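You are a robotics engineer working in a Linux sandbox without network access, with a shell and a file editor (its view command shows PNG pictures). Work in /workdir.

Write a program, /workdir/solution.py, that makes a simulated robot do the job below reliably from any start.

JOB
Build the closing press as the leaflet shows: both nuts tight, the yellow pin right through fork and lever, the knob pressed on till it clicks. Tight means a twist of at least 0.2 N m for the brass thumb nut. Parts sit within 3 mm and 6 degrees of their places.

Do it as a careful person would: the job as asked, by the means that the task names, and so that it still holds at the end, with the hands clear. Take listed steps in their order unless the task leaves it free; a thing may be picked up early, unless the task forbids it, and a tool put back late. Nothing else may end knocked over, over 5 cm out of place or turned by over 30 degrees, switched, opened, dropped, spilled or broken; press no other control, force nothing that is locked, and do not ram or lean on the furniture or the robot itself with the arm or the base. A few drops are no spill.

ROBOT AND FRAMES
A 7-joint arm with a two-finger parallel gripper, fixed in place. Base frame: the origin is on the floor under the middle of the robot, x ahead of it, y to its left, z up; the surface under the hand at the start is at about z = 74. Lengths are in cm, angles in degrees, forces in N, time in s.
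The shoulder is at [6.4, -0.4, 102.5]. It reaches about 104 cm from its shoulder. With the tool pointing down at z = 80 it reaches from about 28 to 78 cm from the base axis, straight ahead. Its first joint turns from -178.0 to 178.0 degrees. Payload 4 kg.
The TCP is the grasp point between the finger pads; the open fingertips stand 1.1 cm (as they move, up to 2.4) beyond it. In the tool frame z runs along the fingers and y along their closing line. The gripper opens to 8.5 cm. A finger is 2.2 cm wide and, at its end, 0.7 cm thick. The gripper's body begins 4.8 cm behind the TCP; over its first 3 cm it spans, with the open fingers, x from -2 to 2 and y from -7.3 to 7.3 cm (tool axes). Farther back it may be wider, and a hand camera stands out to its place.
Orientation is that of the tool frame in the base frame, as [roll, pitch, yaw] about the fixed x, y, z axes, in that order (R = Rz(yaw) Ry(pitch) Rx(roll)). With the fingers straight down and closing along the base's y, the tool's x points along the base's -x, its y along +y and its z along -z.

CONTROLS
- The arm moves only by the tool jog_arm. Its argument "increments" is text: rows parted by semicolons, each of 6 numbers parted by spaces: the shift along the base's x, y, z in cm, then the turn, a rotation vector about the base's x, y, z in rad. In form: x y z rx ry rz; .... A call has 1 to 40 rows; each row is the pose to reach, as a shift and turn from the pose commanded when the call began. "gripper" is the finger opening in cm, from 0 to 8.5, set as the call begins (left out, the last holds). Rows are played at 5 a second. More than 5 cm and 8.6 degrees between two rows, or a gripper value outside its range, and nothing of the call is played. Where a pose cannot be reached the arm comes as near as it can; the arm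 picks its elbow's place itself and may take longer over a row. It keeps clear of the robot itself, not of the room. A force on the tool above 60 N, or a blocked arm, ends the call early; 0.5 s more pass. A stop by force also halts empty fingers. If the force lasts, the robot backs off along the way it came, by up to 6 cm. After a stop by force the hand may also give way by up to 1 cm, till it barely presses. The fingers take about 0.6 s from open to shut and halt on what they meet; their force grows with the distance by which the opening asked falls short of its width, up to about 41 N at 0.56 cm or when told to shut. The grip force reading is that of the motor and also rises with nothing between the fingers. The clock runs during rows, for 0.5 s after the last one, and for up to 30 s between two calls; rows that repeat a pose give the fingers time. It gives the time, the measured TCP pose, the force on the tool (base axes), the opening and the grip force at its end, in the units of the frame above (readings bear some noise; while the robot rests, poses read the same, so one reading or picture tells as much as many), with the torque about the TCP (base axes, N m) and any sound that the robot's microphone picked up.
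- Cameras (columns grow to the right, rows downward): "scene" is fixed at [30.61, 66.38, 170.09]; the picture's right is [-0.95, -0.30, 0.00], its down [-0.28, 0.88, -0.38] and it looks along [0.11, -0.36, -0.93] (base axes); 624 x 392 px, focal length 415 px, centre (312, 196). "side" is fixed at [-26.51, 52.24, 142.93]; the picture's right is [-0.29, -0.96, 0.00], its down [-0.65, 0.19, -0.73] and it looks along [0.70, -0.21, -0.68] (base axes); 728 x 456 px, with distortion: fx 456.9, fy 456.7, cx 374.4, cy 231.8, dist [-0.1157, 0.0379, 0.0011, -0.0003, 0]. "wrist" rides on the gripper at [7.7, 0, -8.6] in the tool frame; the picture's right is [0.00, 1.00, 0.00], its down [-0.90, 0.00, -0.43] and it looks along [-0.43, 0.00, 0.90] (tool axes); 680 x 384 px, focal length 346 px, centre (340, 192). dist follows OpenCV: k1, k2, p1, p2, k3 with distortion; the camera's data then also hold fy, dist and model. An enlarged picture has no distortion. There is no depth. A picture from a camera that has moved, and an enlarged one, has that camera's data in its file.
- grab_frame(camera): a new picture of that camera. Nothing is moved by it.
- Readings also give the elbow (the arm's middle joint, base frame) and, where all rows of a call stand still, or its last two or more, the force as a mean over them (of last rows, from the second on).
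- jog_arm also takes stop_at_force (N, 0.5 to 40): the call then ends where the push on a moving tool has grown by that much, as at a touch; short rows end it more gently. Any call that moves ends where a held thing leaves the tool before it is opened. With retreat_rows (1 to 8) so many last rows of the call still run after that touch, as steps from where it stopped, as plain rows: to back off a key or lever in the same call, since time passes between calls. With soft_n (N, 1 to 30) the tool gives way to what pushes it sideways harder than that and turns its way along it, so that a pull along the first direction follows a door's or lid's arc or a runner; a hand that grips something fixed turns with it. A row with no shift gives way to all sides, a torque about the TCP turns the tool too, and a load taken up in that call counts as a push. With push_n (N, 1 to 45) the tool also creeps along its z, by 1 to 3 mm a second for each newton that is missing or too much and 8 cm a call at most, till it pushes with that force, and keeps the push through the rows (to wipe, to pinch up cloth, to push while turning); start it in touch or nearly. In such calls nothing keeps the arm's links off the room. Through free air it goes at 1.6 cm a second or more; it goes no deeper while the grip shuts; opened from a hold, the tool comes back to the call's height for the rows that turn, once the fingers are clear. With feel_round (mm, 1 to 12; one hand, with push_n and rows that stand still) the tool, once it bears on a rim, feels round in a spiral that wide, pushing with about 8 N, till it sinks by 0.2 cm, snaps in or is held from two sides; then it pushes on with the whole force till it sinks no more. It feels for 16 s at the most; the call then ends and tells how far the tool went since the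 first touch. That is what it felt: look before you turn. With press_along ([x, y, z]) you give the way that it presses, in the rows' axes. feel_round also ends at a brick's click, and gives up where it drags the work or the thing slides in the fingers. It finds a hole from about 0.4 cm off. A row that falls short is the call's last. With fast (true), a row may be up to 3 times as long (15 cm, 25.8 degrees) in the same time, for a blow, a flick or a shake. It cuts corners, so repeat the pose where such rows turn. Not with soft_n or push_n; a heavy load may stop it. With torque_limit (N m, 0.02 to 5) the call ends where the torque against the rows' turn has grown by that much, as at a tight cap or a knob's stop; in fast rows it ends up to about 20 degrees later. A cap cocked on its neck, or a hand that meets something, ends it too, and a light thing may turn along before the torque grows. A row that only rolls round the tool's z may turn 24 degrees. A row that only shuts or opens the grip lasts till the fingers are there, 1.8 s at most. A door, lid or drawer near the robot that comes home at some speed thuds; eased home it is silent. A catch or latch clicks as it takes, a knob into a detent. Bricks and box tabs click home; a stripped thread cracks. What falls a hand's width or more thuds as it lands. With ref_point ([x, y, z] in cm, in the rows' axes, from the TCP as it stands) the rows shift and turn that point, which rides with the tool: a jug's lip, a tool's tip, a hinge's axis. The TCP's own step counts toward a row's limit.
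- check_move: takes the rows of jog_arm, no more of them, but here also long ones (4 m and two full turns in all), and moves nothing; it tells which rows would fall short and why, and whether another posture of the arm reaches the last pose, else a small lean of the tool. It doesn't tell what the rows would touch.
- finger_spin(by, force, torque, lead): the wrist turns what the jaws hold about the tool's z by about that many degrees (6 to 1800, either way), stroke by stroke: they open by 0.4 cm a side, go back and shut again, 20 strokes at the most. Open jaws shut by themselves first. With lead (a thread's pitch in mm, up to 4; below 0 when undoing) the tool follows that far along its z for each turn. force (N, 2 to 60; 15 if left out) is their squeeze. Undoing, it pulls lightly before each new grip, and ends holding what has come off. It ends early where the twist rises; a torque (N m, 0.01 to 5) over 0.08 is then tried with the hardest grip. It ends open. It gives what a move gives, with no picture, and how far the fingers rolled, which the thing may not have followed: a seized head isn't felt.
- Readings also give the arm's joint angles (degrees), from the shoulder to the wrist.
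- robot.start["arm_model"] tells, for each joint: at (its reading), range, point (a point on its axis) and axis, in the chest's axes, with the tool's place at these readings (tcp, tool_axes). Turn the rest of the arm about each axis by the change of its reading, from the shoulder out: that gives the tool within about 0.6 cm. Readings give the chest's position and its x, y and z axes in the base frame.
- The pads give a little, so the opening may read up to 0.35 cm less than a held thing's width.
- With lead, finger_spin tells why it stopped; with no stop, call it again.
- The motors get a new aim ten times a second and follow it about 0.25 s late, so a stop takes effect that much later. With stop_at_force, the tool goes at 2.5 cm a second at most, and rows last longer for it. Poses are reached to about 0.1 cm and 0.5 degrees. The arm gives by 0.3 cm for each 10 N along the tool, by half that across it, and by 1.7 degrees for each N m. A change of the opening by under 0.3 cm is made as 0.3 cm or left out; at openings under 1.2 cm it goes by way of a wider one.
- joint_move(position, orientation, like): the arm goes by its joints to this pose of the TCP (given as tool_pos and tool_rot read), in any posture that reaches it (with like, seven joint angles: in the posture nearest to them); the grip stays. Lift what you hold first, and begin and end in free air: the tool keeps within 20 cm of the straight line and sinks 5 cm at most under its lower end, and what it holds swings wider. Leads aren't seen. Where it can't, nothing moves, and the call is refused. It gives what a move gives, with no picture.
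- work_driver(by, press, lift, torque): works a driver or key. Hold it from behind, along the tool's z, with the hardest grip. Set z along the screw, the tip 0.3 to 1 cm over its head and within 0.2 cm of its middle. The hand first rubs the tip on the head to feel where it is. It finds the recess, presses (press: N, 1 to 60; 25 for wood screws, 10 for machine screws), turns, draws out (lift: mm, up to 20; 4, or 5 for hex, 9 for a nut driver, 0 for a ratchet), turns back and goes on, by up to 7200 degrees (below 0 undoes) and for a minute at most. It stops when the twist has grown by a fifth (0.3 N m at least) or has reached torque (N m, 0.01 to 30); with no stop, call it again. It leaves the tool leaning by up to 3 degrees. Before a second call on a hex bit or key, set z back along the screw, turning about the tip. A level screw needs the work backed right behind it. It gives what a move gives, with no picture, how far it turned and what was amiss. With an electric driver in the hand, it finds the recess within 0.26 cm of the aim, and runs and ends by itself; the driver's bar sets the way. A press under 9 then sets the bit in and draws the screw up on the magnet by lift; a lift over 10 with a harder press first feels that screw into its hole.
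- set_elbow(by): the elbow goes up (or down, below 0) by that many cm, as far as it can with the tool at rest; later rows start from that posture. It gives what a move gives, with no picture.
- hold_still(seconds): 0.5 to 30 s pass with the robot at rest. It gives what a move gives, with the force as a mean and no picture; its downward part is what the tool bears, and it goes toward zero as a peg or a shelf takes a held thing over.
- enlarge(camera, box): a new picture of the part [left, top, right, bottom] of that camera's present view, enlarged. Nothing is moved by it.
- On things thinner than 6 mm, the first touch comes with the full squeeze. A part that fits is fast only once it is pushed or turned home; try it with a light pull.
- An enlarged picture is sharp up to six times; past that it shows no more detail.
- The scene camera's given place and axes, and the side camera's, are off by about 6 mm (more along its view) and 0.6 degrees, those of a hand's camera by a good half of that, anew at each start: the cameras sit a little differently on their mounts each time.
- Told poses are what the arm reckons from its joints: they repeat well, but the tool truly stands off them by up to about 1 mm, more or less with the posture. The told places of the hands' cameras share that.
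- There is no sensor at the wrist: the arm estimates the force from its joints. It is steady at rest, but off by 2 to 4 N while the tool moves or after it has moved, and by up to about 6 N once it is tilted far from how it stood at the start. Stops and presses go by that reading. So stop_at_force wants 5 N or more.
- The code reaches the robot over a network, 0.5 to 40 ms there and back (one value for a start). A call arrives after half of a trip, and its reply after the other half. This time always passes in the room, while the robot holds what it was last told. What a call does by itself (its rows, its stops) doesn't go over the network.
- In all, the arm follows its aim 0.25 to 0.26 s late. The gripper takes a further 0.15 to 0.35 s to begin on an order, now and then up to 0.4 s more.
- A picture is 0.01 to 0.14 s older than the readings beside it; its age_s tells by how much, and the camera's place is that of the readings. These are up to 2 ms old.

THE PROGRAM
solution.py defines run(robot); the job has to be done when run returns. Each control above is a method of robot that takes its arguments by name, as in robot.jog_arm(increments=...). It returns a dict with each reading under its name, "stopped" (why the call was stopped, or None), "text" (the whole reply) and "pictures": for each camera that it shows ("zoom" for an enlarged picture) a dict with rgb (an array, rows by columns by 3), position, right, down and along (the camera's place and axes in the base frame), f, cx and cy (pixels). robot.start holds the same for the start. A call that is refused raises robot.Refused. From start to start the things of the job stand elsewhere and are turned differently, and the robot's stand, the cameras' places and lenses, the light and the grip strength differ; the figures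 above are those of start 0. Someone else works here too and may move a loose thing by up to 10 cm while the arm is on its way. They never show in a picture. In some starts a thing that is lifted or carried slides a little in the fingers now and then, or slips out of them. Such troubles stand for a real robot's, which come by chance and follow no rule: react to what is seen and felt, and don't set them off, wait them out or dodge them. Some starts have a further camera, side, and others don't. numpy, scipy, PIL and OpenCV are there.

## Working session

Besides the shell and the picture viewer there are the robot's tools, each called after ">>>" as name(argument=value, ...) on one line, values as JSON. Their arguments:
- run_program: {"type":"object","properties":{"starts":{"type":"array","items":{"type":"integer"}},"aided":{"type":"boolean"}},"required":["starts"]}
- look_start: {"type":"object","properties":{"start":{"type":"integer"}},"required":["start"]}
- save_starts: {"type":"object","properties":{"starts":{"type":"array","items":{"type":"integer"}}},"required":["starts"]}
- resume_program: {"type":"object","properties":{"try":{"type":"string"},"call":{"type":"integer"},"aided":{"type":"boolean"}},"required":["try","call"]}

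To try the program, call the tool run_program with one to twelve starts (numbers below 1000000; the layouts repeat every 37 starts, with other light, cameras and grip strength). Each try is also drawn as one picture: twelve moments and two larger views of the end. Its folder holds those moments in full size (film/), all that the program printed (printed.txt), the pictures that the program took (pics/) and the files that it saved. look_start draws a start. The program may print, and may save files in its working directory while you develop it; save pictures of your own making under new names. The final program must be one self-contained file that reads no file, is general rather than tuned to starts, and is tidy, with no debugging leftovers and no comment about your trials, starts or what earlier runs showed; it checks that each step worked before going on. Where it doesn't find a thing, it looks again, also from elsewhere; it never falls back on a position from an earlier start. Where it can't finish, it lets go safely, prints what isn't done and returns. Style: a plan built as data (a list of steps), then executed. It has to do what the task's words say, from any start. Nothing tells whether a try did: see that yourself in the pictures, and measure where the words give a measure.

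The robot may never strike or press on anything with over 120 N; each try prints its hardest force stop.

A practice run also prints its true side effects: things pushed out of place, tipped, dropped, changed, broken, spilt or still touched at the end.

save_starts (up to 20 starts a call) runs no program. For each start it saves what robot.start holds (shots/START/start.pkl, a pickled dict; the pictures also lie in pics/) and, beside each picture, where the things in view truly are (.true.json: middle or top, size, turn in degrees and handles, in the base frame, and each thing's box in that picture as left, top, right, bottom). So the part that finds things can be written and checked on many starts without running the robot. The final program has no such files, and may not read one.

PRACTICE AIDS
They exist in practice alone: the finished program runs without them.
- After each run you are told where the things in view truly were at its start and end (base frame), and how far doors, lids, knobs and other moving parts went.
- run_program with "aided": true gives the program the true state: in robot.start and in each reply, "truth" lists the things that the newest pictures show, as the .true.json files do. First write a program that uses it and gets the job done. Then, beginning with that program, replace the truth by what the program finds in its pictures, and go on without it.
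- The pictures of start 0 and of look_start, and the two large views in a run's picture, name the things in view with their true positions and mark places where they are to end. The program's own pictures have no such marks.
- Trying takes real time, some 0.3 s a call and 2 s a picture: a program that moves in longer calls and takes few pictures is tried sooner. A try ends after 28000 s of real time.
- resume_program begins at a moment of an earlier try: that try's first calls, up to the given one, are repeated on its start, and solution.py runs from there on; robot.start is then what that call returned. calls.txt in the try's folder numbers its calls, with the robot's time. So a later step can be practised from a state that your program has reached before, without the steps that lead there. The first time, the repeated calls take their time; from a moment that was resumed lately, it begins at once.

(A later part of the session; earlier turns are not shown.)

```bash
cd /workdir; cat src/50_bench.py
```

```text
# ---------------------------------------------------------------- the bench

TABLE_GUESS = 74.0
OVER_FINGERS = (122, 0, 558, 245)  # the part of the wrist picture that the fingers stay out of
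FINGERS = (110, 124, 570, 384)
WORK_AREA, WORK_HALF = (-3, -3, 0), (38, 30)  # round the base, in its frame
LEAFLETS_FROM, LEAFLET_SLOPE = 11, 2.05  # what stands that far behind the base is a leaflet, leaning back


Thing = namedtuple('Thing', 'part pose')


def body_of(thing):
    return Body(thing.part.solids, thing.pose)


def middle_of(thing):
    return apply(thing.pose, thing.part.middle)


def off_usual(part, at):
    """By how many degrees the part at that pose is tipped from its usual rest."""
    return abs(angle_between(at[:3, 2], Z) - angle_between(part.rests[0][:3, 2], Z))


def is_usual(thing):
    return off_usual(*thing) < 15


def is_large(part):
    return np.ptp(part.skin) > 8


def better(tight, wide, part):
    """The fit with less freedom, unless the other one is clearly better."""
    return wide if wide.score > tight.score + 0.06 + max(solid.error for solid in part.solids) else tight


class Bench:
    """What the robot knows of the table, and the looks that it takes. `hint` is a part that has just left the hand."""

    def __init__(self, hand):
        self.hand = hand
        self.frame = pose(TABLE_GUESS * Z)
        self.built, self.loose, self.hint = [], [], None

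    def look(self, point, twist, distance, lean=(0, 0, 0), **options):
        """A picture of that point from the travelling level or above, the tool leaning as far as the reach asks."""
        ray = WRIST_CAMERA[:3, :3] @ unit(np.r_[np.reshape(OVER_FINGERS, (2, 2)).mean(0) - PICTURE / 2, FOCAL])
        for extra in sorted(range(-50, 41, 5), key=abs):
            tool = tool_pose(point, twist, np.add(lean, extra * Y)) @ pose(-WRIST_CAMERA[:3, 3] - distance * ray)
            along = tool[:3, :3] @ ray
            tool = shifted(tool, along * max(self.hand.ceiling - tool[2, 3], 0) / along[2])
            if reachable(tool):
                self.hand.travel(tool, **options)
                self.hand.lift_elbow()
                return self.hand.picture(OVER_FINGERS)
        raise Trouble('no place to look from')

    def find_base(self):
        hand = self.hand
        hand.ceiling = TABLE_GUESS + 40
        hand.unfold()
        first = azimuth(hand.aim[:3, 3])
        for bearing in (first + turn for turn in (0, 40, -40, 80, -80, 120, -120)):
            if abs(bearing) > 120:
                continue
            centre = pose(SHOULDER_AT * (X + Y) + TABLE_GUESS * Z, bearing * Z) @ pose(56 * X)
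            wide = self.look(centre[:3, 3], 0, 66)
            for guess, score in Plan([wide], centre, (24, 40), 0.25).spot(BASE, pose(), 2):
                if score > 0.3 and self.confirm_base(guess):
                    return
        raise Trouble('the base of the press is not to be seen')

    def confirm_base(self, guess):
        """Checks the guess from near by; then measures the base and the camera's mount together."""
        hand = self.hand
        if guess[:2, 1] @ (guess[:3, 3] - SHOULDER_AT)[:2] < 0:
            guess = turned(guess, 180 * Z)
        views = [self.look(guess[:3, 3], 0, 48)]
        fit = fit_body(views, Body(BASE.solids, guess), (1.2, 1.2, 0.6, 0, 0, 4))
        if fit.score < 0.6:
            return False
        hand.ceiling = fit.pose[2, 3] + 23
        middle = fit.pose[:3, 3] + 3 * Z
        views += [self.look(middle, *how) for how in (
            (-60, 42, -22 * X), (-100, 29), (0, 29, -25 * Y), (100, 29), (60, 42, 22 * X))]
        fingers = hand.picture(FINGERS)
        fingers.told = inv(hand.tool) @ fingers.told
        hand.mount, self.frame = calibrate(views, [(fingers, hand.opening)], fit.pose, np.eye(4))
        plate = apply(self.frame, [(x, y, PLATE) for x in (-3, 0, 3) for y in (-3, 3)])
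        hand.grey = np.median([v.tones(v.project(plate)) for v in views], axis=(0, 1))
        self.built = [Thing(BASE, self.frame)]
        return True

    def measure(self, views, guess):
        """Fits a guess to the views, lying flat or propped up. Gives how well it shows there, and the thing."""
        others = [body_of(o) for o in self.built + self.loose if 1 < gap(o.pose, guess.pose)[0] < 14]
        views = [view for view in views if view.shows(view.project(middle_of(guess)), -20)]
        turn = 0 if on_end(guess.pose) and not guess.part.fold else 5
        pivot = pose(middle_of(guess))
        flat, propped = (fit_body(views, body_of(guess), spread, others, pivot=pivot)
                         for spread in ((0.3, 0.3, 0.1, 0, 0, turn), (0.4, 0.4, 0.4, 8, 8, turn)))
        fit = better(flat, propped, guess.part)
        found = Thing(guess.part, fit.pose)
        return fit.score * (colour_share(views, body_of(found), others) > 0.3), found

    def candidates(self, plans, part, rests, taken, most):
        """Where the part may lie in these ways, the likeliest first, leaving out the room of the things `taken`."""
        def is_free(guess, level):
            middle = middle_of(guess)
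            column = np.linspace([*middle[:2], level + 0.5], middle + 2 * Z, 5)
            return all(body_of(other).distance(column).min() > 0.3 for other in taken)

        found = []
        for plan, rest in itertools.product(plans, rests):
            guesses = [(Thing(part, at), merit) for at, merit in plan.spot(part, rest, 12) if merit > 0.18]
            for guess, merit in [pair for pair in guesses if is_free(pair[0], plan.corner[2, 3])][:most]:
                score, thing = self.measure(plan.views, guess)
                if score > 0.5 and self.is_borne(thing):
                    found.append((score + 0.8 * merit + 0.12 * is_usual(thing), thing))
        return [thing for _, thing in sorted(found, key=lambda pair: -pair[0])]

    def is_borne(self, thing):
        """Whether the thing reaches down to the table or to another thing, and not into the table."""
        skin = skin_of([thing])
        height = skin[:, 2].min() - self.frame[2, 3]
        gaps = [body_of(other).distance(skin).min() for other in self.built + self.loose]
        return height > -0.6 and min(height, *gaps) < 0.5

    def scan(self, twist=80):
        """Views of the whole work area, each spot from two sides."""
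        spots = [(x, y) for x in (-23, -2, 19) for y in (-16, 9)]
        return [self.look(apply(self.frame, [x, y, 0]), side * twist, 42)
                for side in (1, -1) for x, y in spots[::side]]

    def survey(self, wanted, twist=80):
        """Looks over the whole work area and notes where the wanted parts and the rack lie. Gives the views."""
        views = self.scan(twist)
        fine, coarse = (Plan(views, self.frame @ pose(WORK_AREA), WORK_HALF, cell) for cell in (0.14, 0.25))
        self.loose = []
        for part in PLAINEST_FIRST:
            count = [RACK, *wanted].count(part)
            if count:
                plan = coarse if is_large(part) else fine
                self.loose += self.candidates([plan], part, part.rests[:1], self.built + self.loose, count + 2)[:count]
        return views

    def likeliest(self, views, part, centre, half, taken):
        """Where the part may lie, whichever way up: on that patch of the table, or on top of one of the larger things."""
        cell = 0.25 if is_large(part) else 0.14
        plans = [Plan(views, self.frame @ pose(centre), half, cell)]
        for other in self.built + self.loose:
            if is_large(other.part) and is_usual(other) and other.part is not part:
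                main = other.part.solids[0]
                plans.append(Plan(views, other.pose @ pose(main.mid + main.half * Z), main.half + 2, cell, on_mat=False))
        return self.candidates(plans, part, part.rests, taken, 3)

    def whereabouts(self, part, wanted):
        """The places that are worth a closer look for the part: as noted, then from new looks over the table."""
        yield from [thing for thing in (self.hint, *self.loose) if thing and thing.part is part]
        for twist in (80, 35):
            views = self.survey(wanted, twist)
            others = [thing for thing in self.loose if thing.part is not part]
            for taken in (self.built + others, self.built):
                yield from self.likeliest(views, part, WORK_AREA, WORK_HALF, taken)[:2]

    def find(self, part, wanted):
        """The part as it lies, and points on what stands round it."""
        for thing in self.whereabouts(part, wanted):
            unsure, self.hint = thing is self.hint, None
            found, around = self.examine(thing, unsure)
            if found:
                return found, around
        raise GiveUp(f'the {part.name} is not to be seen')

    def examine(self, thing, unsure):
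        """Looks at a noted thing from three sides, and again if it lies elsewhere.

        Gives it as it lies now and what stands round it, or None twice.
        """
        part = thing.part
        for _ in range(3):
            middle, side = middle_of(thing), np.sign(self.hand.reply['joint angles'][6]) or 1
            views = [self.look(middle, side * twist, 33, gripper=WIDE_OPEN) for twist in (95, 0, -95)]
            self.loose = [other for other in self.loose if other.part is not part or gap(other.pose, thing.pose)[0] > 1]
            score, thing = self.identify(views, thing, unsure)
            if score < 0.55:
                return None, None
            if np.linalg.norm(middle_of(thing) - middle) < 6:
                break
        self.loose.insert(0, thing)
        return thing, self.obstacles(views, thing)

    def identify(self, views, thing, unsure):
        """The thing where it is expected or, if that is in doubt, the best match round there; and how well it shows."""
        score, found = self.measure(views, thing)
        if unsure or score < 0.8:
            taken = self.built + [other for other in self.loose if other.part is thing.part]
            centre = apply(inv(self.frame), middle_of(thing)) * (X + Y)
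            for guess in self.likeliest(views, thing.part, centre, (18, 18), taken)[:1]:
                other_score, other = self.measure(views, guess)
                if other_score + 0.08 * is_usual(other) > score + 0.08 * is_usual(found) + 0.02:
                    return other_score, other
        return score, found

    def clearing(self, part):
        """A free place on the table within easy reach, and what stands round it."""
        views = self.scan()
        plan = Plan(views, self.frame @ pose(WORK_AREA), WORK_HALF, 0.25)
        room = plan.cell * cv2.distanceTransform((plan.layer('mat', 0)[0] > 0.45).astype(np.uint8), cv2.DIST_L2, 3)
        rows, columns = np.indices(room.shape)
        places = apply(plan.corner, plan.cell * np.stack([columns, rows, 0 * rows], -1))
        reach = np.linalg.norm((places - SHOULDER_AT)[..., :2], axis=-1)
        merit = np.minimum(room, np.ptp(part.skin) / 2 + 7) - 0.2 * np.abs(reach - 50).clip(6)
        merit -= 20 * (apply(inv(self.frame), places)[..., 1] > LEAFLETS_FROM - 5)
        place = self.frame.copy()
        place[:3, 3] = places.reshape(-1, 3)[merit.argmax()]
        return place, self.obstacles(views, Thing(part, place))

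    def obstacles(self, views, thing):
        """Points on all that stands near the thing: the known bodies, and the room that no view sees through.

        Where the table ends, there are points below its level.
        """
        known = self.built + [other for other in self.loose if gap(other.pose, thing.pose)[0] < 30]
        steps, levels = np.arange(-14, 14.1, 0.4), np.arange(0.4, 16, 0.5)
        local = np.stack(np.meshgrid(steps, steps, levels, indexing='ij'), -1)
        local += apply(inv(self.frame), middle_of(thing)) * (X + Y)
        grid, behind = apply(self.frame, local), local[..., 1] > LEAFLETS_FROM
        seen, free, table = np.zeros((3, *grid.shape[:3]), int)
        for view in views:
            pixels = view.project(grid)
            shown = view.shows(pixels)
            columns, rows = np.rint(pixels[shown]).astype(int).T
            on_table, strange, pale = (mask[rows, columns] for mask in regions(view, map(body_of, known)))
            seen += shown
            table[shown] += on_table
            free[shown] += ~(strange | pale & behind[shown])
        full = (seen > 1) & (free == 0)
        foot = full[:, :, :2].any(2)
        inside = 0.4 * cv2.distanceTransform(foot.astype(np.uint8), cv2.DIST_L2, 3)
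        depth = steps - np.maximum.accumulate(np.where(free[:, :, :2].all(2), steps, -20), axis=1)
        full &= levels < (np.where(behind[:, :, 0], 1 + LEAFLET_SLOPE * depth, 6 + 1.4 * inside) * foot)[..., None]
        shell = full & ~ndimage.binary_erosion(full, border_value=1)
        void = grid[:, :, 0][table[:, :, 0] == 0] - Z
        bodies = skin_of(other for other in known if other is not thing)
        return np.vstack([grid[shell], void, bodies, shade_of(self.built)])

    def firm_only(self, around, thing):
        """The points round a thing, less those on small neighbours, which the fingers can push aside."""
        local = apply(inv(self.frame), around)
        close = np.linalg.norm((around - middle_of(thing))[:, :2], axis=1) < 6
        small = close & (local[:, 1] < LEAFLETS_FROM) & (local[:, 2] > 0)
        large = [other for other in self.loose if is_large(other.part) and other is not thing]
        return np.vstack([around[~small], skin_of(self.built + large), shade_of(self.built)])


def skin_of(things):
    return np.vstack([apply(thing.pose, thing.part.skin) for thing in things])


def shade_of(press):
    """Points round the room under the press's upper parts, which the hand cannot enter from above."""
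    frame, cell = press[0].pose, np.array([0.3, 0.3, 0.8])
    cells = np.rint(apply(inv(frame), skin_of(press)) / cell).astype(int)
    corner = cells.min(0)
    full = np.zeros(np.ptp(cells, axis=0) + 1, bool)
    full[tuple((cells[cells[:, 2] > 6] - corner).T)] = True
    full = np.logical_or.accumulate(full[..., ::-1], axis=2)[..., ::-1]
    return apply(frame, (np.argwhere(full & ~ndimage.binary_erosion(full)) + corner) * cell)


def regions(view, bodies):
    """Masks of a view: the table, things on it other than these bodies, and pale things beyond it."""
    def disc(size):
        return cv2.getStructuringElement(cv2.MORPH_ELLIPSE, (size, size))

    def opened(mask, size):
        return cv2.morphologyEx(mask.astype(np.uint8), cv2.MORPH_OPEN, disc(size))

    def hull(mask, pixels):
        cv2.fillConvexPoly(mask, cv2.convexHull(np.clip(pixels, -3000, 3000).astype(np.int32)), 1)

    mat = opened(view.mask('mat'), 3)
    table, known = np.zeros((2, *mat.shape), np.uint8)
    patches = ndimage.label(opened(mat, 9))[0]
    large = (patches > 0) & (np.bincount(patches.flat)[patches] > 0.008 * mat.size)
    hull(table, np.argwhere(large)[:, ::-1] if large.any() else np.zeros((1, 2)))
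    for body in bodies:
        for solid in body.solids:
            hull(known, view.project(apply(body.pose, solid.skin())))
    unknown = (1 - mat) & (1 - cv2.dilate(known, disc(13)))
    pale = opened(view.mask('steel') & (view.tones()[..., 2] - view.grey[2] > -0.4), 5)
    pale = cv2.morphologyEx(pale, cv2.MORPH_CLOSE, disc(61))
    return [mask.astype(bool) for mask in (table, opened(table & unknown, 7), opened(pale & unknown, 7))]
```

```bash
cd /workdir; cat src/60_grip.py
```

```text
# ---------------------------------------------------------------- choosing a grip

PLAY = 1.0  # how much wider than a part the fingers open
MARGINS = np.array([0.12, 0.12, 0.15, 0.3, 0.4, 0.4, 0.4, 0.4, 0.4, 0.5])  # the least room round each of hand_blocks
LEANS, MOST_LEAN = range(-50, 51, 5), 56

# tool: the pose that takes the part; in_hand: the part in the tool frame; seat: the part where it is let go.
Grip = namedtuple('Grip', 'cost tool width in_hand seat')


def lowest(tool, width):
    """The height of the hand's lowest point."""
    ends = hand_blocks(width, width + PLAY)
    ends[:, 1, 0] = -ends[:, 1, 1]
    return tool[2, 3] + (ends * tool[2, :3, None]).min(2).sum(1).min()


def effort(tool, width, obstacles, table):
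    """How awkward a tool pose is, with the fingers round a part of that width; inf where it cannot be."""
    if angle_between(tool[:3, 2], -Z) > MOST_LEAN or lowest(tool, width) < table + 0.1 or not reachable(tool):
        return np.inf
    twist, lean = twist_and_lean(tool)
    if abs(twist) > 160:
        return np.inf
    blocks = hand_blocks(width, width + PLAY)
    local = apply(inv(tool), obstacles)
    local[:, 1] = np.abs(local[:, 1])
    outside = np.maximum(blocks[:, None, :, 0] - local, local - blocks[:, None, :, 1]).clip(0)
    room = (np.sqrt(np.einsum('ijk,ijk->ij', outside, outside).min(1, initial=99)) / MARGINS).min()
    if room < 1:
        return np.inf
    stretch = np.linalg.norm(wrist_of(tool))
    return (np.linalg.norm(lean) + 40 / min(room, 5) + 0.02 * abs(twist) + 0.6 * max(abs(twist) - 120, 0)
            + 2 * max(stretch - FARTHEST + 3, NEAREST + 2 - stretch, 0))


def closings(part, at, axis):
    """The level lines along which the fingers can shut on the part's axis."""
    if part.fold or axis is Z:
        return [s * at[:3, :3] @ axis for s in SIDES if abs(at[2, :3] @ axis) < 0.2]
    if on_end(at):
        return [pose(turn=yaw * Z)[:3, 1] for yaw in range(0, 360, 15)]
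    return [s * np.cross(Z, at[:3, 2]) for s in SIDES]


def pinching(point, closing, width, lean=0):
    """The tool pose that has this point between its pads."""
    y = unit(closing * (X + Y))
    tool = np.eye(4)
    tool[:3] = np.column_stack([np.cross(y, -Z), y, -Z, point])
    return tool @ pose(turn=lean * Y) @ pose((PAD_POINT - fingertip(width)) * Z)


def squeezed(part, in_hand, axis):
    """The part in the tool frame once the pads have set it straight."""
    if not part.fold and axis is not Z:
        in_hand = in_hand @ pose(turn=np.degrees(np.arctan2(-in_hand[1, 0], in_hand[1, 1])) * Z)
    across = in_hand[:3, :3] @ axis
    return turned(in_hand, np.degrees(np.cross(across, np.sign(across[1]) * Y)), apply(in_hand, part.middle))


def holds(thing):
    """All ways to take the thing, the plainest first: (what speaks against it, its pose, the hold, closing, lean)."""
    part, at = thing
    either_end = [at, at @ pose(part.flip * Z, 180 * Y)] if part.flip else [at]
    return sorted(((15 * min(rank, 1) + abs(lean), end, hold, closing, lean)
                   for end in either_end if not part.flip or end[2, 2] > -0.5
                   for rank, hold in enumerate(part.holds)
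                   for closing in closings(part, end, hold[1]) for lean in LEANS), key=lambda way: way[0])


def taking(thing, hold, closing, lean, table):
    """The tool pose for that hold, raised a little where the hand would meet what the thing lies on."""
    point, _, width = hold
    tool = pinching(apply(thing.pose, point), closing, width, lean)
    floor = max(table, skin_of([thing])[:, 2].min() - 0.1)
    return shifted(tool, np.clip(floor + 0.16 - lowest(tool, width), 0, 1.3) * Z)


def beside_pads(thing, tool, width):
    """The points of the thing that do not lie between the pads."""
    skin = skin_of([thing])
    return skin[np.abs(apply(inv(tool), skin)[:, 1]) > width / 2 + 0.2]


def best_grip(thing, around, seats, seat_effort, table):
    """The grip that is least awkward at both ends, or None. seat_effort(tool, width) rates the far end."""
    best, far_end = None, {}
    near = around[np.linalg.norm(around - middle_of(thing), axis=1) < 22]
    for against, at, hold, closing, lean in holds(thing):
        if best and against + 16 > best.cost:
            break
        tool, (_, axis, width) = taking(Thing(thing.part, at), hold, closing, lean, table), hold
        in_hand = squeezed(thing.part, inv(tool) @ at, axis)
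        key = tuple(np.round(in_hand, 2).flat)
        if key not in far_end:
            far_end[key] = min((seat_effort(seat @ inv(in_hand), width), k) for k, seat in enumerate(seats))
        cost, index = far_end[key]
        if cost < (best.cost if best else np.inf):
            cost += against - abs(lean) + effort(tool, width, np.vstack([near, beside_pads(thing, tool, width)]), table)
        if cost < (best.cost if best else np.inf):
            best = Grip(cost, tool, width, in_hand, seats[index])
    return best


def best_roll(thing, around, table):
    """The tool poses that roll a thing upright by its handle while it stays on the table, or None."""
    part, at = thing
    if not part.handle or is_usual(thing) or skin_of([thing])[:, 2].max() > table + 2:
        return None
    turn, (_, axis, width) = unit(np.cross(at[:3, 2], Z)) * off_usual(part, at), part.handle
    stages = [turned(at, share * turn, middle_of(thing)) for share in np.linspace(0, 1, 13)]
    stages = [shifted(p, (table + 0.1 - apply(p, part.skin)[:, 2].min()) * Z) for p in stages]
    best, least = None, np.inf
    for closing, lean in itertools.product(closings(part, at, axis), LEANS):
        tool = taking(thing, part.handle, closing, lean, table)
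        path = [tool, *(p @ inv(at) @ tool for p in stages[1:])]
        cost = max(effort(p, width, around, table) for p in path[::6])
        if cost < least:
            best, least = path, cost
    return best


def lifting_cost(thing, around, table):
    """The cost of the least awkward grip, wherever the thing is to go."""
    grip = best_grip(thing, around, [thing.pose], lambda tool, width: 0, table)
    return grip.cost if grip else np.inf


def best_drag(thing, around, table):
    """The tool pose with the shut fingers on the thing's top, and the shift that brings it into the open; or None."""
    skin, middle = skin_of([thing]), middle_of(thing)
    top = np.r_[middle[:2], skin[np.linalg.norm((skin - middle)[:, :2], axis=1) < 1, 2].max()]
    beside, everything = KDTree(around[around[:, 2] < top[2] + 0.3, :2]), KDTree(around[:, :2])

    def crowding(shift):
        return (0.6 - beside.query((skin + shift)[:, :2])[0]).clip(0).sum()

    def merit(shift):
        reach = np.linalg.norm((middle + shift - SHOULDER_AT)[:2])
        room = everything.query((skin + shift)[:, :2])[0].clip(0, 4)
        return room.min() + room.mean() - 0.2 * np.linalg.norm(shift) - 0.2 * max(abs(reach - 50) - 10, 0)

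    shifts, limit = [], 1.1 * crowding(0) + 0.1
    for yaw in range(0, 360, 15):
        line = np.arange(0.5, 6.1, 0.5)[:, None] * pose(turn=yaw * Z)[:3, 0]
        shifts += list(itertools.takewhile(lambda shift: crowding(shift) <= limit, line))[3::2]
    tools = [pinching(top, pose(turn=yaw * Z)[:3, 1], 0, lean) for yaw in range(0, 360, 30) for lean in LEANS[2:-2]]
    tools = [shifted(tool, (top[2] - lowest(tool, 0)) * Z) for tool in tools]
    tools = sorted(((effort(tool, 0, around, table), tool) for tool in tools), key=lambda pair: pair[0])[:30]
    for shift in sorted(shifts, key=merit, reverse=True)[:30]:
        for _, tool in tools:
            if all(effort(shifted(tool, share * shift), 0, around, table) < np.inf for share in (0, 1, 0.3, 0.65)):
                return tool, shift
    return None
```

```bash
cd /workdir; cat src/70_build.py
```

```text
# ---------------------------------------------------------------- building

PITCH = 1.25  # mm, the posts' thread
SPIN_TWISTS = [0.3] * 6 + [0.26] * 4  # N m asked of a nut, spin by spin: less where the pads slip on it
MOST_TWIST = 0.55
ATTEMPTS = 12
AWKWARD = 65  # the cost, at one end of a carry, above which a grip is better avoided
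TOUCH, FIRM = 7, 12  # N: where a guarded move ends, in free air and in a fit


def variants(part, seat, round_step=15):
    """The poses in which the part fills its seat equally well."""
    return [seat @ pose(turn=turn * Z) for turn in np.arange(0, 360, 360 / part.fold if part.fold else round_step)]


def sits_at(found, seated, play):
    off = np.linalg.norm(middle_of(found) - middle_of(seated))
    return off < 0.25 + 0.1 * play and gap(found.pose, seated.pose)[1] < 5


def assembled(frame, steps):
    """The base and the parts of these steps, each in its place."""
    things = [Thing(BASE, frame)]
    for step in steps:
        host = next(thing for thing in things if thing.part is step.host)
        things.append(Thing(step.part, host.pose @ step.seat))
    return things


class Builder:
    """Carries out a plan.

    held: the part in the fingers, with its pose in the tool frame.
    shunned: where the camera stood in grips that came to nothing; the next grip has to keep it elsewhere.
    hemmed_in: how often the fingers have found no room at the part since their last grip.
    """

    def __init__(self, robot, plan):
        self.hand = Hand(robot)
        self.bench = Bench(self.hand)
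        self.plan, self.shifted_for = plan, set()
        self.held, self.taken_from = None, None
        self.shunned, self.hemmed_in = deque(maxlen=2), 0

    @property
    def table(self):
        return self.bench.frame[2, 3]

    @property
    def steps_left(self):
        return self.plan[max(len(self.bench.built) - 1, 0):]

    def press_before(self, step):
        return assembled(self.bench.frame, itertools.takewhile(lambda other: other is not step, self.plan))

    def host(self, step):
        return next(thing for thing in self.press_before(step) if thing.part is step.host)

    def carried(self):
        return Thing(self.held.part, self.hand.tool @ self.held.pose)

    def in_the_way(self, but=None):
        """What may hide things from the hand's camera."""
        things = [thing for thing in self.bench.built if thing.part is not but]
        return [self.hand.fingers(), *(body_of(thing) for thing in things)]

    # ---- fetching

    def prepare(self):
        """Finds the base and the parts, and moves those away that the growing press would wall in."""
        bench = self.bench
        bench.find_base()
        views = bench.survey([step.part for step in self.plan])
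        for part, step in {step.part: step for step in self.plan}.items():
            press = self.press_before(step)
            walls = np.vstack([skin_of(press), shade_of(press)])
            for thing in [t for t in bench.loose if t.part is part and gap(t.pose, bench.frame)[0] < 17]:
                around = bench.obstacles(views, thing)
                for _ in range(4):
                    if lifting_cost(thing, np.vstack([around, walls]), self.table) < AWKWARD:
                        break
                    try:
                        bench.hint = thing
                        thing, around = self.find(part)
                        if self.shift(step, thing, around):
                            break
                    except Trouble:
                        self.recover()
                    thing, around = self.find(part)

    def find(self, part):
        thing, around = self.bench.find(part, [step.part for step in self.steps_left])
        if self.hemmed_in > 1:
            around = self.bench.firm_only(around, thing)
        return thing, np.vstack([around, *self.shunned])

    def grip_for_seat(self, step, thing, around):
        host, press = self.host(step).pose, skin_of(self.press_before(step))

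        def seat_effort(tool, width):
            sight = 0 if step.camera is None else 15 * (1 - tool[:3, 0] @ host[:3, :3] @ step.camera)
            return effort(shifted(tool, step.drop * Z), width, press, self.table) + sight

        return best_grip(thing, around, variants(step.part, host @ step.seat), seat_effort, self.table)

    def fetch(self, step):
        """Ends with the part in the fingers, held so that it can go in. Gives its seat, in the host's frame."""
        for _ in range(5):
            thing, around = self.find(step.part)
            grip = self.grip_for_seat(step, thing, around)
            if grip and (grip.cost < 2 * AWKWARD or step.name in self.shifted_for):
                self.take(thing, grip)
                return inv(self.host(step).pose) @ grip.seat
            self.shift(step, thing, around)
        raise Trouble(f'the {step.part.name} cannot be gripped for its seat')

    def shift(self, step, thing, around):
        """Rolls an awkward part upright, carries it to a free place or drags it into the open. True if it was carried."""
        self.shifted_for.add(step.name)
        path = best_roll(thing, around, self.table)
        grip = not path and lifting_cost(thing, around, self.table) < np.inf and self.grip_for_clearing(step, thing, around)
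        if path:
            self.roll(thing, path)
        elif grip:
            self.take(thing, grip)
            self.set_down(grip.seat)
        else:
            self.drag(thing, around)
        return bool(grip)

    def grip_for_clearing(self, step, thing, around):
        """A grip that lays the part on a free place, ready for its seat or else nearer to its usual rest."""
        part = thing.part
        place, there = self.bench.clearing(part)

        def seat_effort(tool, width):
            return effort(shifted(tool, 0.1 * Z), width, there, self.table) + abs(twist_and_lean(tool)[1][1])

        def is_ready(laid):
            return self.grip_for_seat(step, laid, there) or best_roll(laid, there, self.table)

        def grip_for(places):
            seats = [seat for at in places for seat in variants(part, at, 180)]
            return best_grip(thing, around, seats, seat_effort, self.table) if seats else None

        for rest in sorted(part.rests + part.tips, key=lambda rest: off_usual(part, rest)):
            places = [place @ pose(turn=yaw * Z) @ rest for yaw in range(0, 360, 30)]
            grip = grip_for(places)
            if grip and (part.fold or not on_end(rest)):
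                grip = grip_for([at for at in places if is_ready(Thing(part, at))]) or grip
            if grip:
                return grip
        return None

    def hover(self, thing, tool, width):
        """Goes over a tool pose at the thing and looks once more. Gives the pose, put right for what it sees."""
        hand, part = self.hand, thing.part
        rise = (min(skin_of([thing])[:, 2].max() - lowest(tool, width), 3) + 1.8) * Z
        hand.travel(shifted(tool, rise), gripper=width and width + PLAY)
        view, others = hand.close_up(skin_of([thing]), 1.2), self.in_the_way()
        turn = 0 if on_end(thing.pose) and not part.fold else 2
        fit = better(*(fit_body([view], body_of(thing), spread, others, pivot=pose(middle_of(thing)))
                       for spread in ((0.15, 0.15, 0, 0, 0, turn), (0.45, 0.45, 0.1, 0, 0, 2 * turn))), part)
        if fit.score + min(colour_share([view], Body(part.solids, fit.pose), others), 0.35) < 0.68:
            raise Trouble(f'the {part.name} is no longer where it was')
        tool = fit.pose @ inv(thing.pose) @ tool
        hand.move(shifted(tool, rise))
        return tool

    def drag(self, thing, around):
        """Slides a part over the table with the shut fingers pressed on its top."""
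        hand, bench = self.hand, self.bench
        bench.loose = [other for other in bench.loose if other is not thing] + [thing]
        way = best_drag(thing, around, self.table)
        if not way:
            self.hemmed_in += 1
            raise Trouble(f'the fingers have no room at the {thing.part.name}')
        tool, shift = self.hover(thing, way[0], 0), way[1]
        hand.move(shifted(tool, -0.5 * Z), step=0.2, stop_at_force=TOUCH)
        hand.move(shifted(hand.aim, -0.35 * Z), step=0.2)
        hand.move(shifted(hand.aim, shift), step=0.25, stop_at_force=FIRM)
        bench.hint = bench.loose[-1] = Thing(thing.part, shifted(thing.pose, (hand.tool - tool)[:3, 3] * (X + Y)))
        self.let_go()

    def pinch(self, thing, tool, width):
        """Shuts the fingers on the thing. Gives the tool pose, put right for where the thing was last seen."""
        self.shunned.append(apply(tool @ WRIST_CAMERA, -Z))
        hand, tool = self.hand, self.hover(thing, tool, width)
        if not hand.move(tool, step=0.5, stop_at_force=TOUCH):
            raise Trouble(f'the fingers met something on the way to the {thing.part.name}')
        hand.grip(0)
        if not -0.45 < hand.opening - width < 0.2:
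            hand.grip(width + PLAY)
            raise Trouble(f'the fingers missed the {thing.part.name}')
        self.bench.loose = [other for other in self.bench.loose if other is not thing]
        self.shunned, self.hemmed_in = deque(maxlen=2), 0
        return tool

    def roll(self, thing, path):
        hand, width = self.hand, thing.part.handle[2]
        error = self.pinch(thing, path[0], width) @ inv(path[0])
        self.bench.hint = Thing(thing.part, error @ path[-1] @ inv(path[0]) @ thing.pose)
        hand.jog([error @ p for a, b in zip(path, path[1:]) for p in (blend(a, b, 0.5), b)])
        hand.grip(width + PLAY)
        self.let_go(-hand.aim[:3, 2])

    def take(self, thing, grip):
        hand, tool = self.hand, self.pinch(thing, grip.tool, grip.width)
        self.held, self.taken_from = Thing(thing.part, grip.in_hand), tool @ grip.in_hand
        hand.holding, hand.sounds = hand.opening, ''
        hand.move(shifted(hand.aim, 1.5 * Z), step=0.8)
        self.check_hold((0.15, 0.04, 0.04, 1.5, 0.8, 1))

    def check_hold(self, expected=(0.02, 0.02, 0.02, 0.3, 0.3, 0.3)):
        """Measures how the part sits in the fingers."""
        hand, part = self.hand, self.held.part
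        body = body_of(self.carried())
        view = hand.close_up(body.skin())
        pivot = hand.tool @ pose((fingertip(hand.holding) - PAD_POINT) * Z)
        fits = (fit_body([view], body, spread, self.in_the_way(), pivot=pivot)
                for spread in (expected, (0.4, 0.04, 0.4, 5, 10, 3)))
        self.held = Thing(part, inv(hand.tool) @ better(*fits, part).pose)

    def set_down(self, at):
        hand, part = self.hand, self.held.part
        hand.travel(shifted(at @ inv(self.held.pose), 2.5 * Z))
        self.check_hold()
        tool = at @ inv(self.held.pose)
        hand.move(shifted(tool, 1.2 * Z))
        hand.move(shifted(tool, -0.05 * Z), step=0.2, stop_at_force=TOUCH)
        self.bench.hint = Thing(part, at)
        self.bench.loose.append(self.bench.hint)
        self.let_go(-tool[:3, 2])

    def let_go(self, way=Z):
        """Opens the fingers if they hold something, and draws them away."""
        hand = self.hand
        width, self.held, hand.holding = hand.holding, None, None
        if width:
            hand.grip(min(width + PLAY, WIDE_OPEN))
        hand.move(shifted(hand.aim, 2.5 * way), step=1)

    def recover(self):
        """Gets the hand empty and free after a mishap."""
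        if self.held and not self.hand.has_lost_hold():
            with contextlib.suppress(Trouble):
                return self.set_down(self.taken_from)
        if self.held:
            part, at = self.held.part, middle_of(self.carried())
            self.bench.hint = Thing(part, pose([*at[:2], self.table]) @ part.rests[0])
        self.let_go()

    # ---- fitting

    def host_in(self, view, step, slack, others):
        """The host's pose as that view shows it, past these other bodies."""
        host, spread = self.host(step), (slack, slack, slack, step.play / 2, 0, 0.4 + step.play)
        fit = fit_body([view], body_of(host), spread, others, pivot=host.pose)
        return fit.pose if fit.score > 0.5 else host.pose

    def sight_host(self, step, thing):
        """The host's pose as the hand's camera sees it from here, past the thing that is being fitted."""
        view = self.hand.close_up(body_of(self.host(step)).skin())
        return self.host_in(view, step, 0.1, [*self.in_the_way(but=step.host), body_of(thing)])

    def line_up(self, step, seat):
        """Brings the part just short of where it enters. Gives the tool pose that has it home, and the way out."""
        hand, host = self.hand, self.host(step).pose
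        out = (host @ seat)[:3, 2]
        ready = shifted(host @ seat @ inv(self.held.pose), (step.entry + 1.2) * out)
        hand.move(ready) if gap(hand.aim, ready)[0] < 2 else hand.travel(ready)
        self.check_hold()
        home = self.sight_host(step, self.carried()) @ seat @ inv(self.held.pose)
        hand.move(shifted(home, (step.entry + 0.8) * out))
        hand.move(shifted(home, (step.entry + 0.3) * out), step=0.25, stop_at_force=TOUCH)
        return home, out

    def advance(self, home, out, until, force=TOUCH, step=0.12):
        """Goes along the axis, at the most till `until` is left. Gives what is left to go."""
        hand = self.hand
        hand.move(shifted(hand.aim, (until - (hand.aim - home)[:3, 3] @ out) * out), step=step, stop_at_force=force)
        return (hand.tool - home)[:3, 3] @ out

    def work_in(self, home, out, until):
        """Goes in till `until` is left, feeling its way where the part catches. Gives what is left to go."""
        left = self.advance(home, out, until - 0.15)
        for _ in range(3):
            note('left', left)
            if left < until + 0.15:
                break
            self.hand.bear(-out, 8, 5, feel_round=3)
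            left = self.advance(home, out, until - 0.15, FIRM)
        return left

    def insert(self, step, seat):
        """Slides the held part in and lets go of it. Where it sticks, it is drawn back and lined up anew."""
        for _ in range(3):
            home, out = self.line_up(step, seat)
            if self.work_in(home, out, step.drop) < step.drop + 0.4:
                return self.let_go()
            if self.advance(home, out, step.entry + 1.2, 2 * FIRM, 0.3) < step.entry:
                self.let_go()
                break
        raise Trouble(f'the {step.part.name} sticks')

    def come_to(self, step, seat, height, width, clear):
        """Brings the empty hand upright to `clear` short of a point on the seated part's axis, that far from its foot.

        Gives the tool pose that has the point between pads of that width, and the way out.
        """
        hand, host = self.hand, self.host(step).pose
        out = (host @ seat)[:3, 2]
        tools = [pinching(apply(host @ seat, height * Z), side * host[:3, 1], width) for side in SIDES]
        tool = min(tools, key=lambda tool: abs(twist_and_lean(tool)[0] - 20))
        ready, opening = shifted(tool, clear * out), width and width + PLAY
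        hand.move(ready, gripper=opening) if np.all(np.less(gap(hand.aim, ready), 3)) else hand.travel(ready, gripper=opening)
        home = self.sight_host(step, Thing(step.part, host @ seat)) @ inv(host) @ tool
        hand.move(shifted(home, clear * out))
        return home, out

    def screw_tight(self, step, seat, short):
        """Spins the nut down. It is tight when the twist asked for has come twice, with hard strokes in between."""
        hand, reached = self.hand, 0
        home, out = self.come_to(step, seat, 1.25, 2.65, 3.5)
        left = self.advance(home, out, max(short - 0.1, 0), step=0.5)
        for twist in SPIN_TWISTS:
            reply = hand.call('finger_spin', by=800, lead=PITCH, torque=twist)
            left = max(left - reply['fingers rolled'] / 3600 * PITCH, 0)
            hand.unwind(shifted(home, left * out))
            if reply['stopped'] and 'twist' not in reply['stopped']:
                raise Trouble(f"the nut would not turn ({reply['stopped']})")
            reached += bool(reply['stopped'])
            if reached == 2:
                return self.let_go()
            if reached:
                self.wring()
        raise Trouble('the nut does not come tight')

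    def wring(self):
        """Turns the nut between the open fingers by a few slow strokes, hard gripped."""
        hand, start, opening = self.hand, self.hand.aim, self.hand.opening
        for _ in range(3):
            hand.grip(0)
            hand.jog([start @ pose(turn=angle * Z) for angle in range(3, 28, 3)], torque_limit=MOST_TWIST)
            hand.grip(opening)
            hand.move(start)

    def push_home(self, step, seat, short):
        home, out = self.come_to(step, seat, 4.9, 0, short + 1.5)
        left = self.advance(home, out, -1, 15, 0.2)
        self.advance(home, out, left + 0.6, 2 * FIRM, 0.3)

    def press_on(self, step, seat, short):
        home, out = self.come_to(step, seat, 3.3, 0, short + 2.3)
        for force in (22, 30, 38):
            self.advance(home, out, -3, force, 0.15)
            self.advance(home, out, 1.2, 40, 0.3)
            if 'snap' in self.hand.sounds or 'click' in self.hand.sounds:
                return
        raise Trouble('the knob has not clicked')

    def inspect(self, step, seat):
        """Looks at the seat from two sides. Gives the part as it sits there or short of there, or None."""
        bench, host = self.bench, self.host(step)
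        seated = Thing(step.part, host.pose @ seat)
        side = np.sign(self.hand.reply['joint angles'][6]) or 1
        views = [bench.look(middle_of(seated), side * 70, 26, 30 * s * X - 28 * Y, gripper=WIDE_OPEN) for s in SIDES]
        others = [body_of(thing) for thing in (seated, *bench.built) if thing.part is not step.host]
        for view in views:
            view.pose = host.pose @ inv(self.host_in(view, step, 0.2, others)) @ view.pose
        best, others = Fit(None, 0.5, 0), [body_of(thing) for thing in bench.built]
        for short in np.arange(0, step.entry + 0.5, 0.8):
            at = seated.pose @ pose(short * Z)
            fit = fit_body(views, Body(step.part.solids, at), (0.15, 0.15, 0.4, 3, 3, 3 * bool(step.part.fold)),
                           others, pivot=at @ pose(step.part.middle))
            if fit.score > best.score + 0.05 and colour_share(views, Body(step.part.solids, fit.pose), others) > 0.25:
                best = fit
            if best.score > 0.75:
                break
        return Thing(step.part, best.pose) if best.count else None

    def do(self, step):
        """Carries a step through, going back as far as a mishap makes it needful."""
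        seat, secured = None, False
        for _ in range(ATTEMPTS):
            try:
                if seat is None:
                    seat = self.fetch(step)
                    self.insert(step, seat)
                seated, found = Thing(step.part, self.host(step).pose @ seat), self.inspect(step, seat)
                if found and step.secure and not secured:
                    step.secure(self, step, seat, (found.pose - seated.pose)[:3, 3] @ seated.pose[:3, 2])
                    secured, found = True, self.inspect(step, seat)
                note('verdict', found and (middle_of(found) - middle_of(seated), gap(found.pose, seated.pose)[1]))
                if found and sits_at(found, seated, step.play):
                    self.bench.hint = None
                    return self.bench.built.append(seated)
                secured = False
                if not (found and step.secure):
                    seat, self.bench.hint = None, found or self.bench.hint or seated
            except Trouble:
                self.recover()
        raise GiveUp(f'the {step.part.name} does not go into its place')


# seat: the part's pose in the frame of its host; entry: how far it travels from where it enters to its seat;
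# drop: how far short of its seat it is let go; secure: what the empty hand does to it then;
# camera: the side, in the host's frame, from which the seat shows best; play: degrees that the host can turn.
Step = namedtuple('Step', 'name part host seat entry drop secure camera play', defaults=(0, None, None, 0))

PLAN = [
    Step('die into the pocket', DIE, BASE, pose((0, 0, 0.8)), 0.8),
    Step('left spring', SPRING, BASE, pose((-POST_X, 0, PLATE)), 11.1, drop=1.6),
    Step('right spring', SPRING, BASE, pose((POST_X, 0, PLATE)), 11.1, drop=1.6),
    Step('ram bar onto the posts', RAM, BASE, pose((0, 0, 6.1)), 6.6),
    Step('punch into the ram bar', PUNCH, RAM, pose((0, 0, -1.4)), 2.8, drop=0.3),
    Step('left spacer', SPACER, BASE, pose((-POST_X, 0, 7.5)), 5.2),
    Step('right spacer', SPACER, BASE, pose((POST_X, 0, 7.5)), 5.2),
    Step('bridge onto the posts', BRIDGE, BASE, pose((0, 0, 9.6)), 3.1),
    Step('left thumb nut', NUT, BASE, pose((-POST_X, 0, 11)), 1.7, drop=0.85, secure=Builder.screw_tight),
    Step('right thumb nut', NUT, BASE, pose((POST_X, 0, 11)), 1.7, drop=0.85, secure=Builder.screw_tight),
    Step('push rod into the bridge', ROD, BRIDGE, pose((0, 0, -1.1)), 2.5),
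    Step('lever into the fork', LEVER, BRIDGE, pose((0, 4, 2.8)), 2.2, camera=Y),
    Step('pin through fork and lever', PIN, BRIDGE, pose((-1.2, 4, 3.8), 90 * Y), 2.6, secure=Builder.push_home, camera=X),
    Step('knob onto the lever', KNOB, LEVER, pose((0, -10.85, 1.4)), 1.3, drop=0.5, secure=Builder.press_on, camera=Y, play=2),
]


def run(robot):
    builder = Builder(robot, PLAN)
    try:
        builder.prepare()
        for step in PLAN:
            builder.do(step)
    except (GiveUp, Trouble, robot.Refused) as reason:
        print(f'Stopped: {reason}. Not done:', ', '.join(step.name for step in builder.steps_left))
        with contextlib.suppress(Trouble, robot.Refused):
            builder.recover()
    with contextlib.suppress(Trouble, robot.Refused):
        builder.hand.unfold()
```

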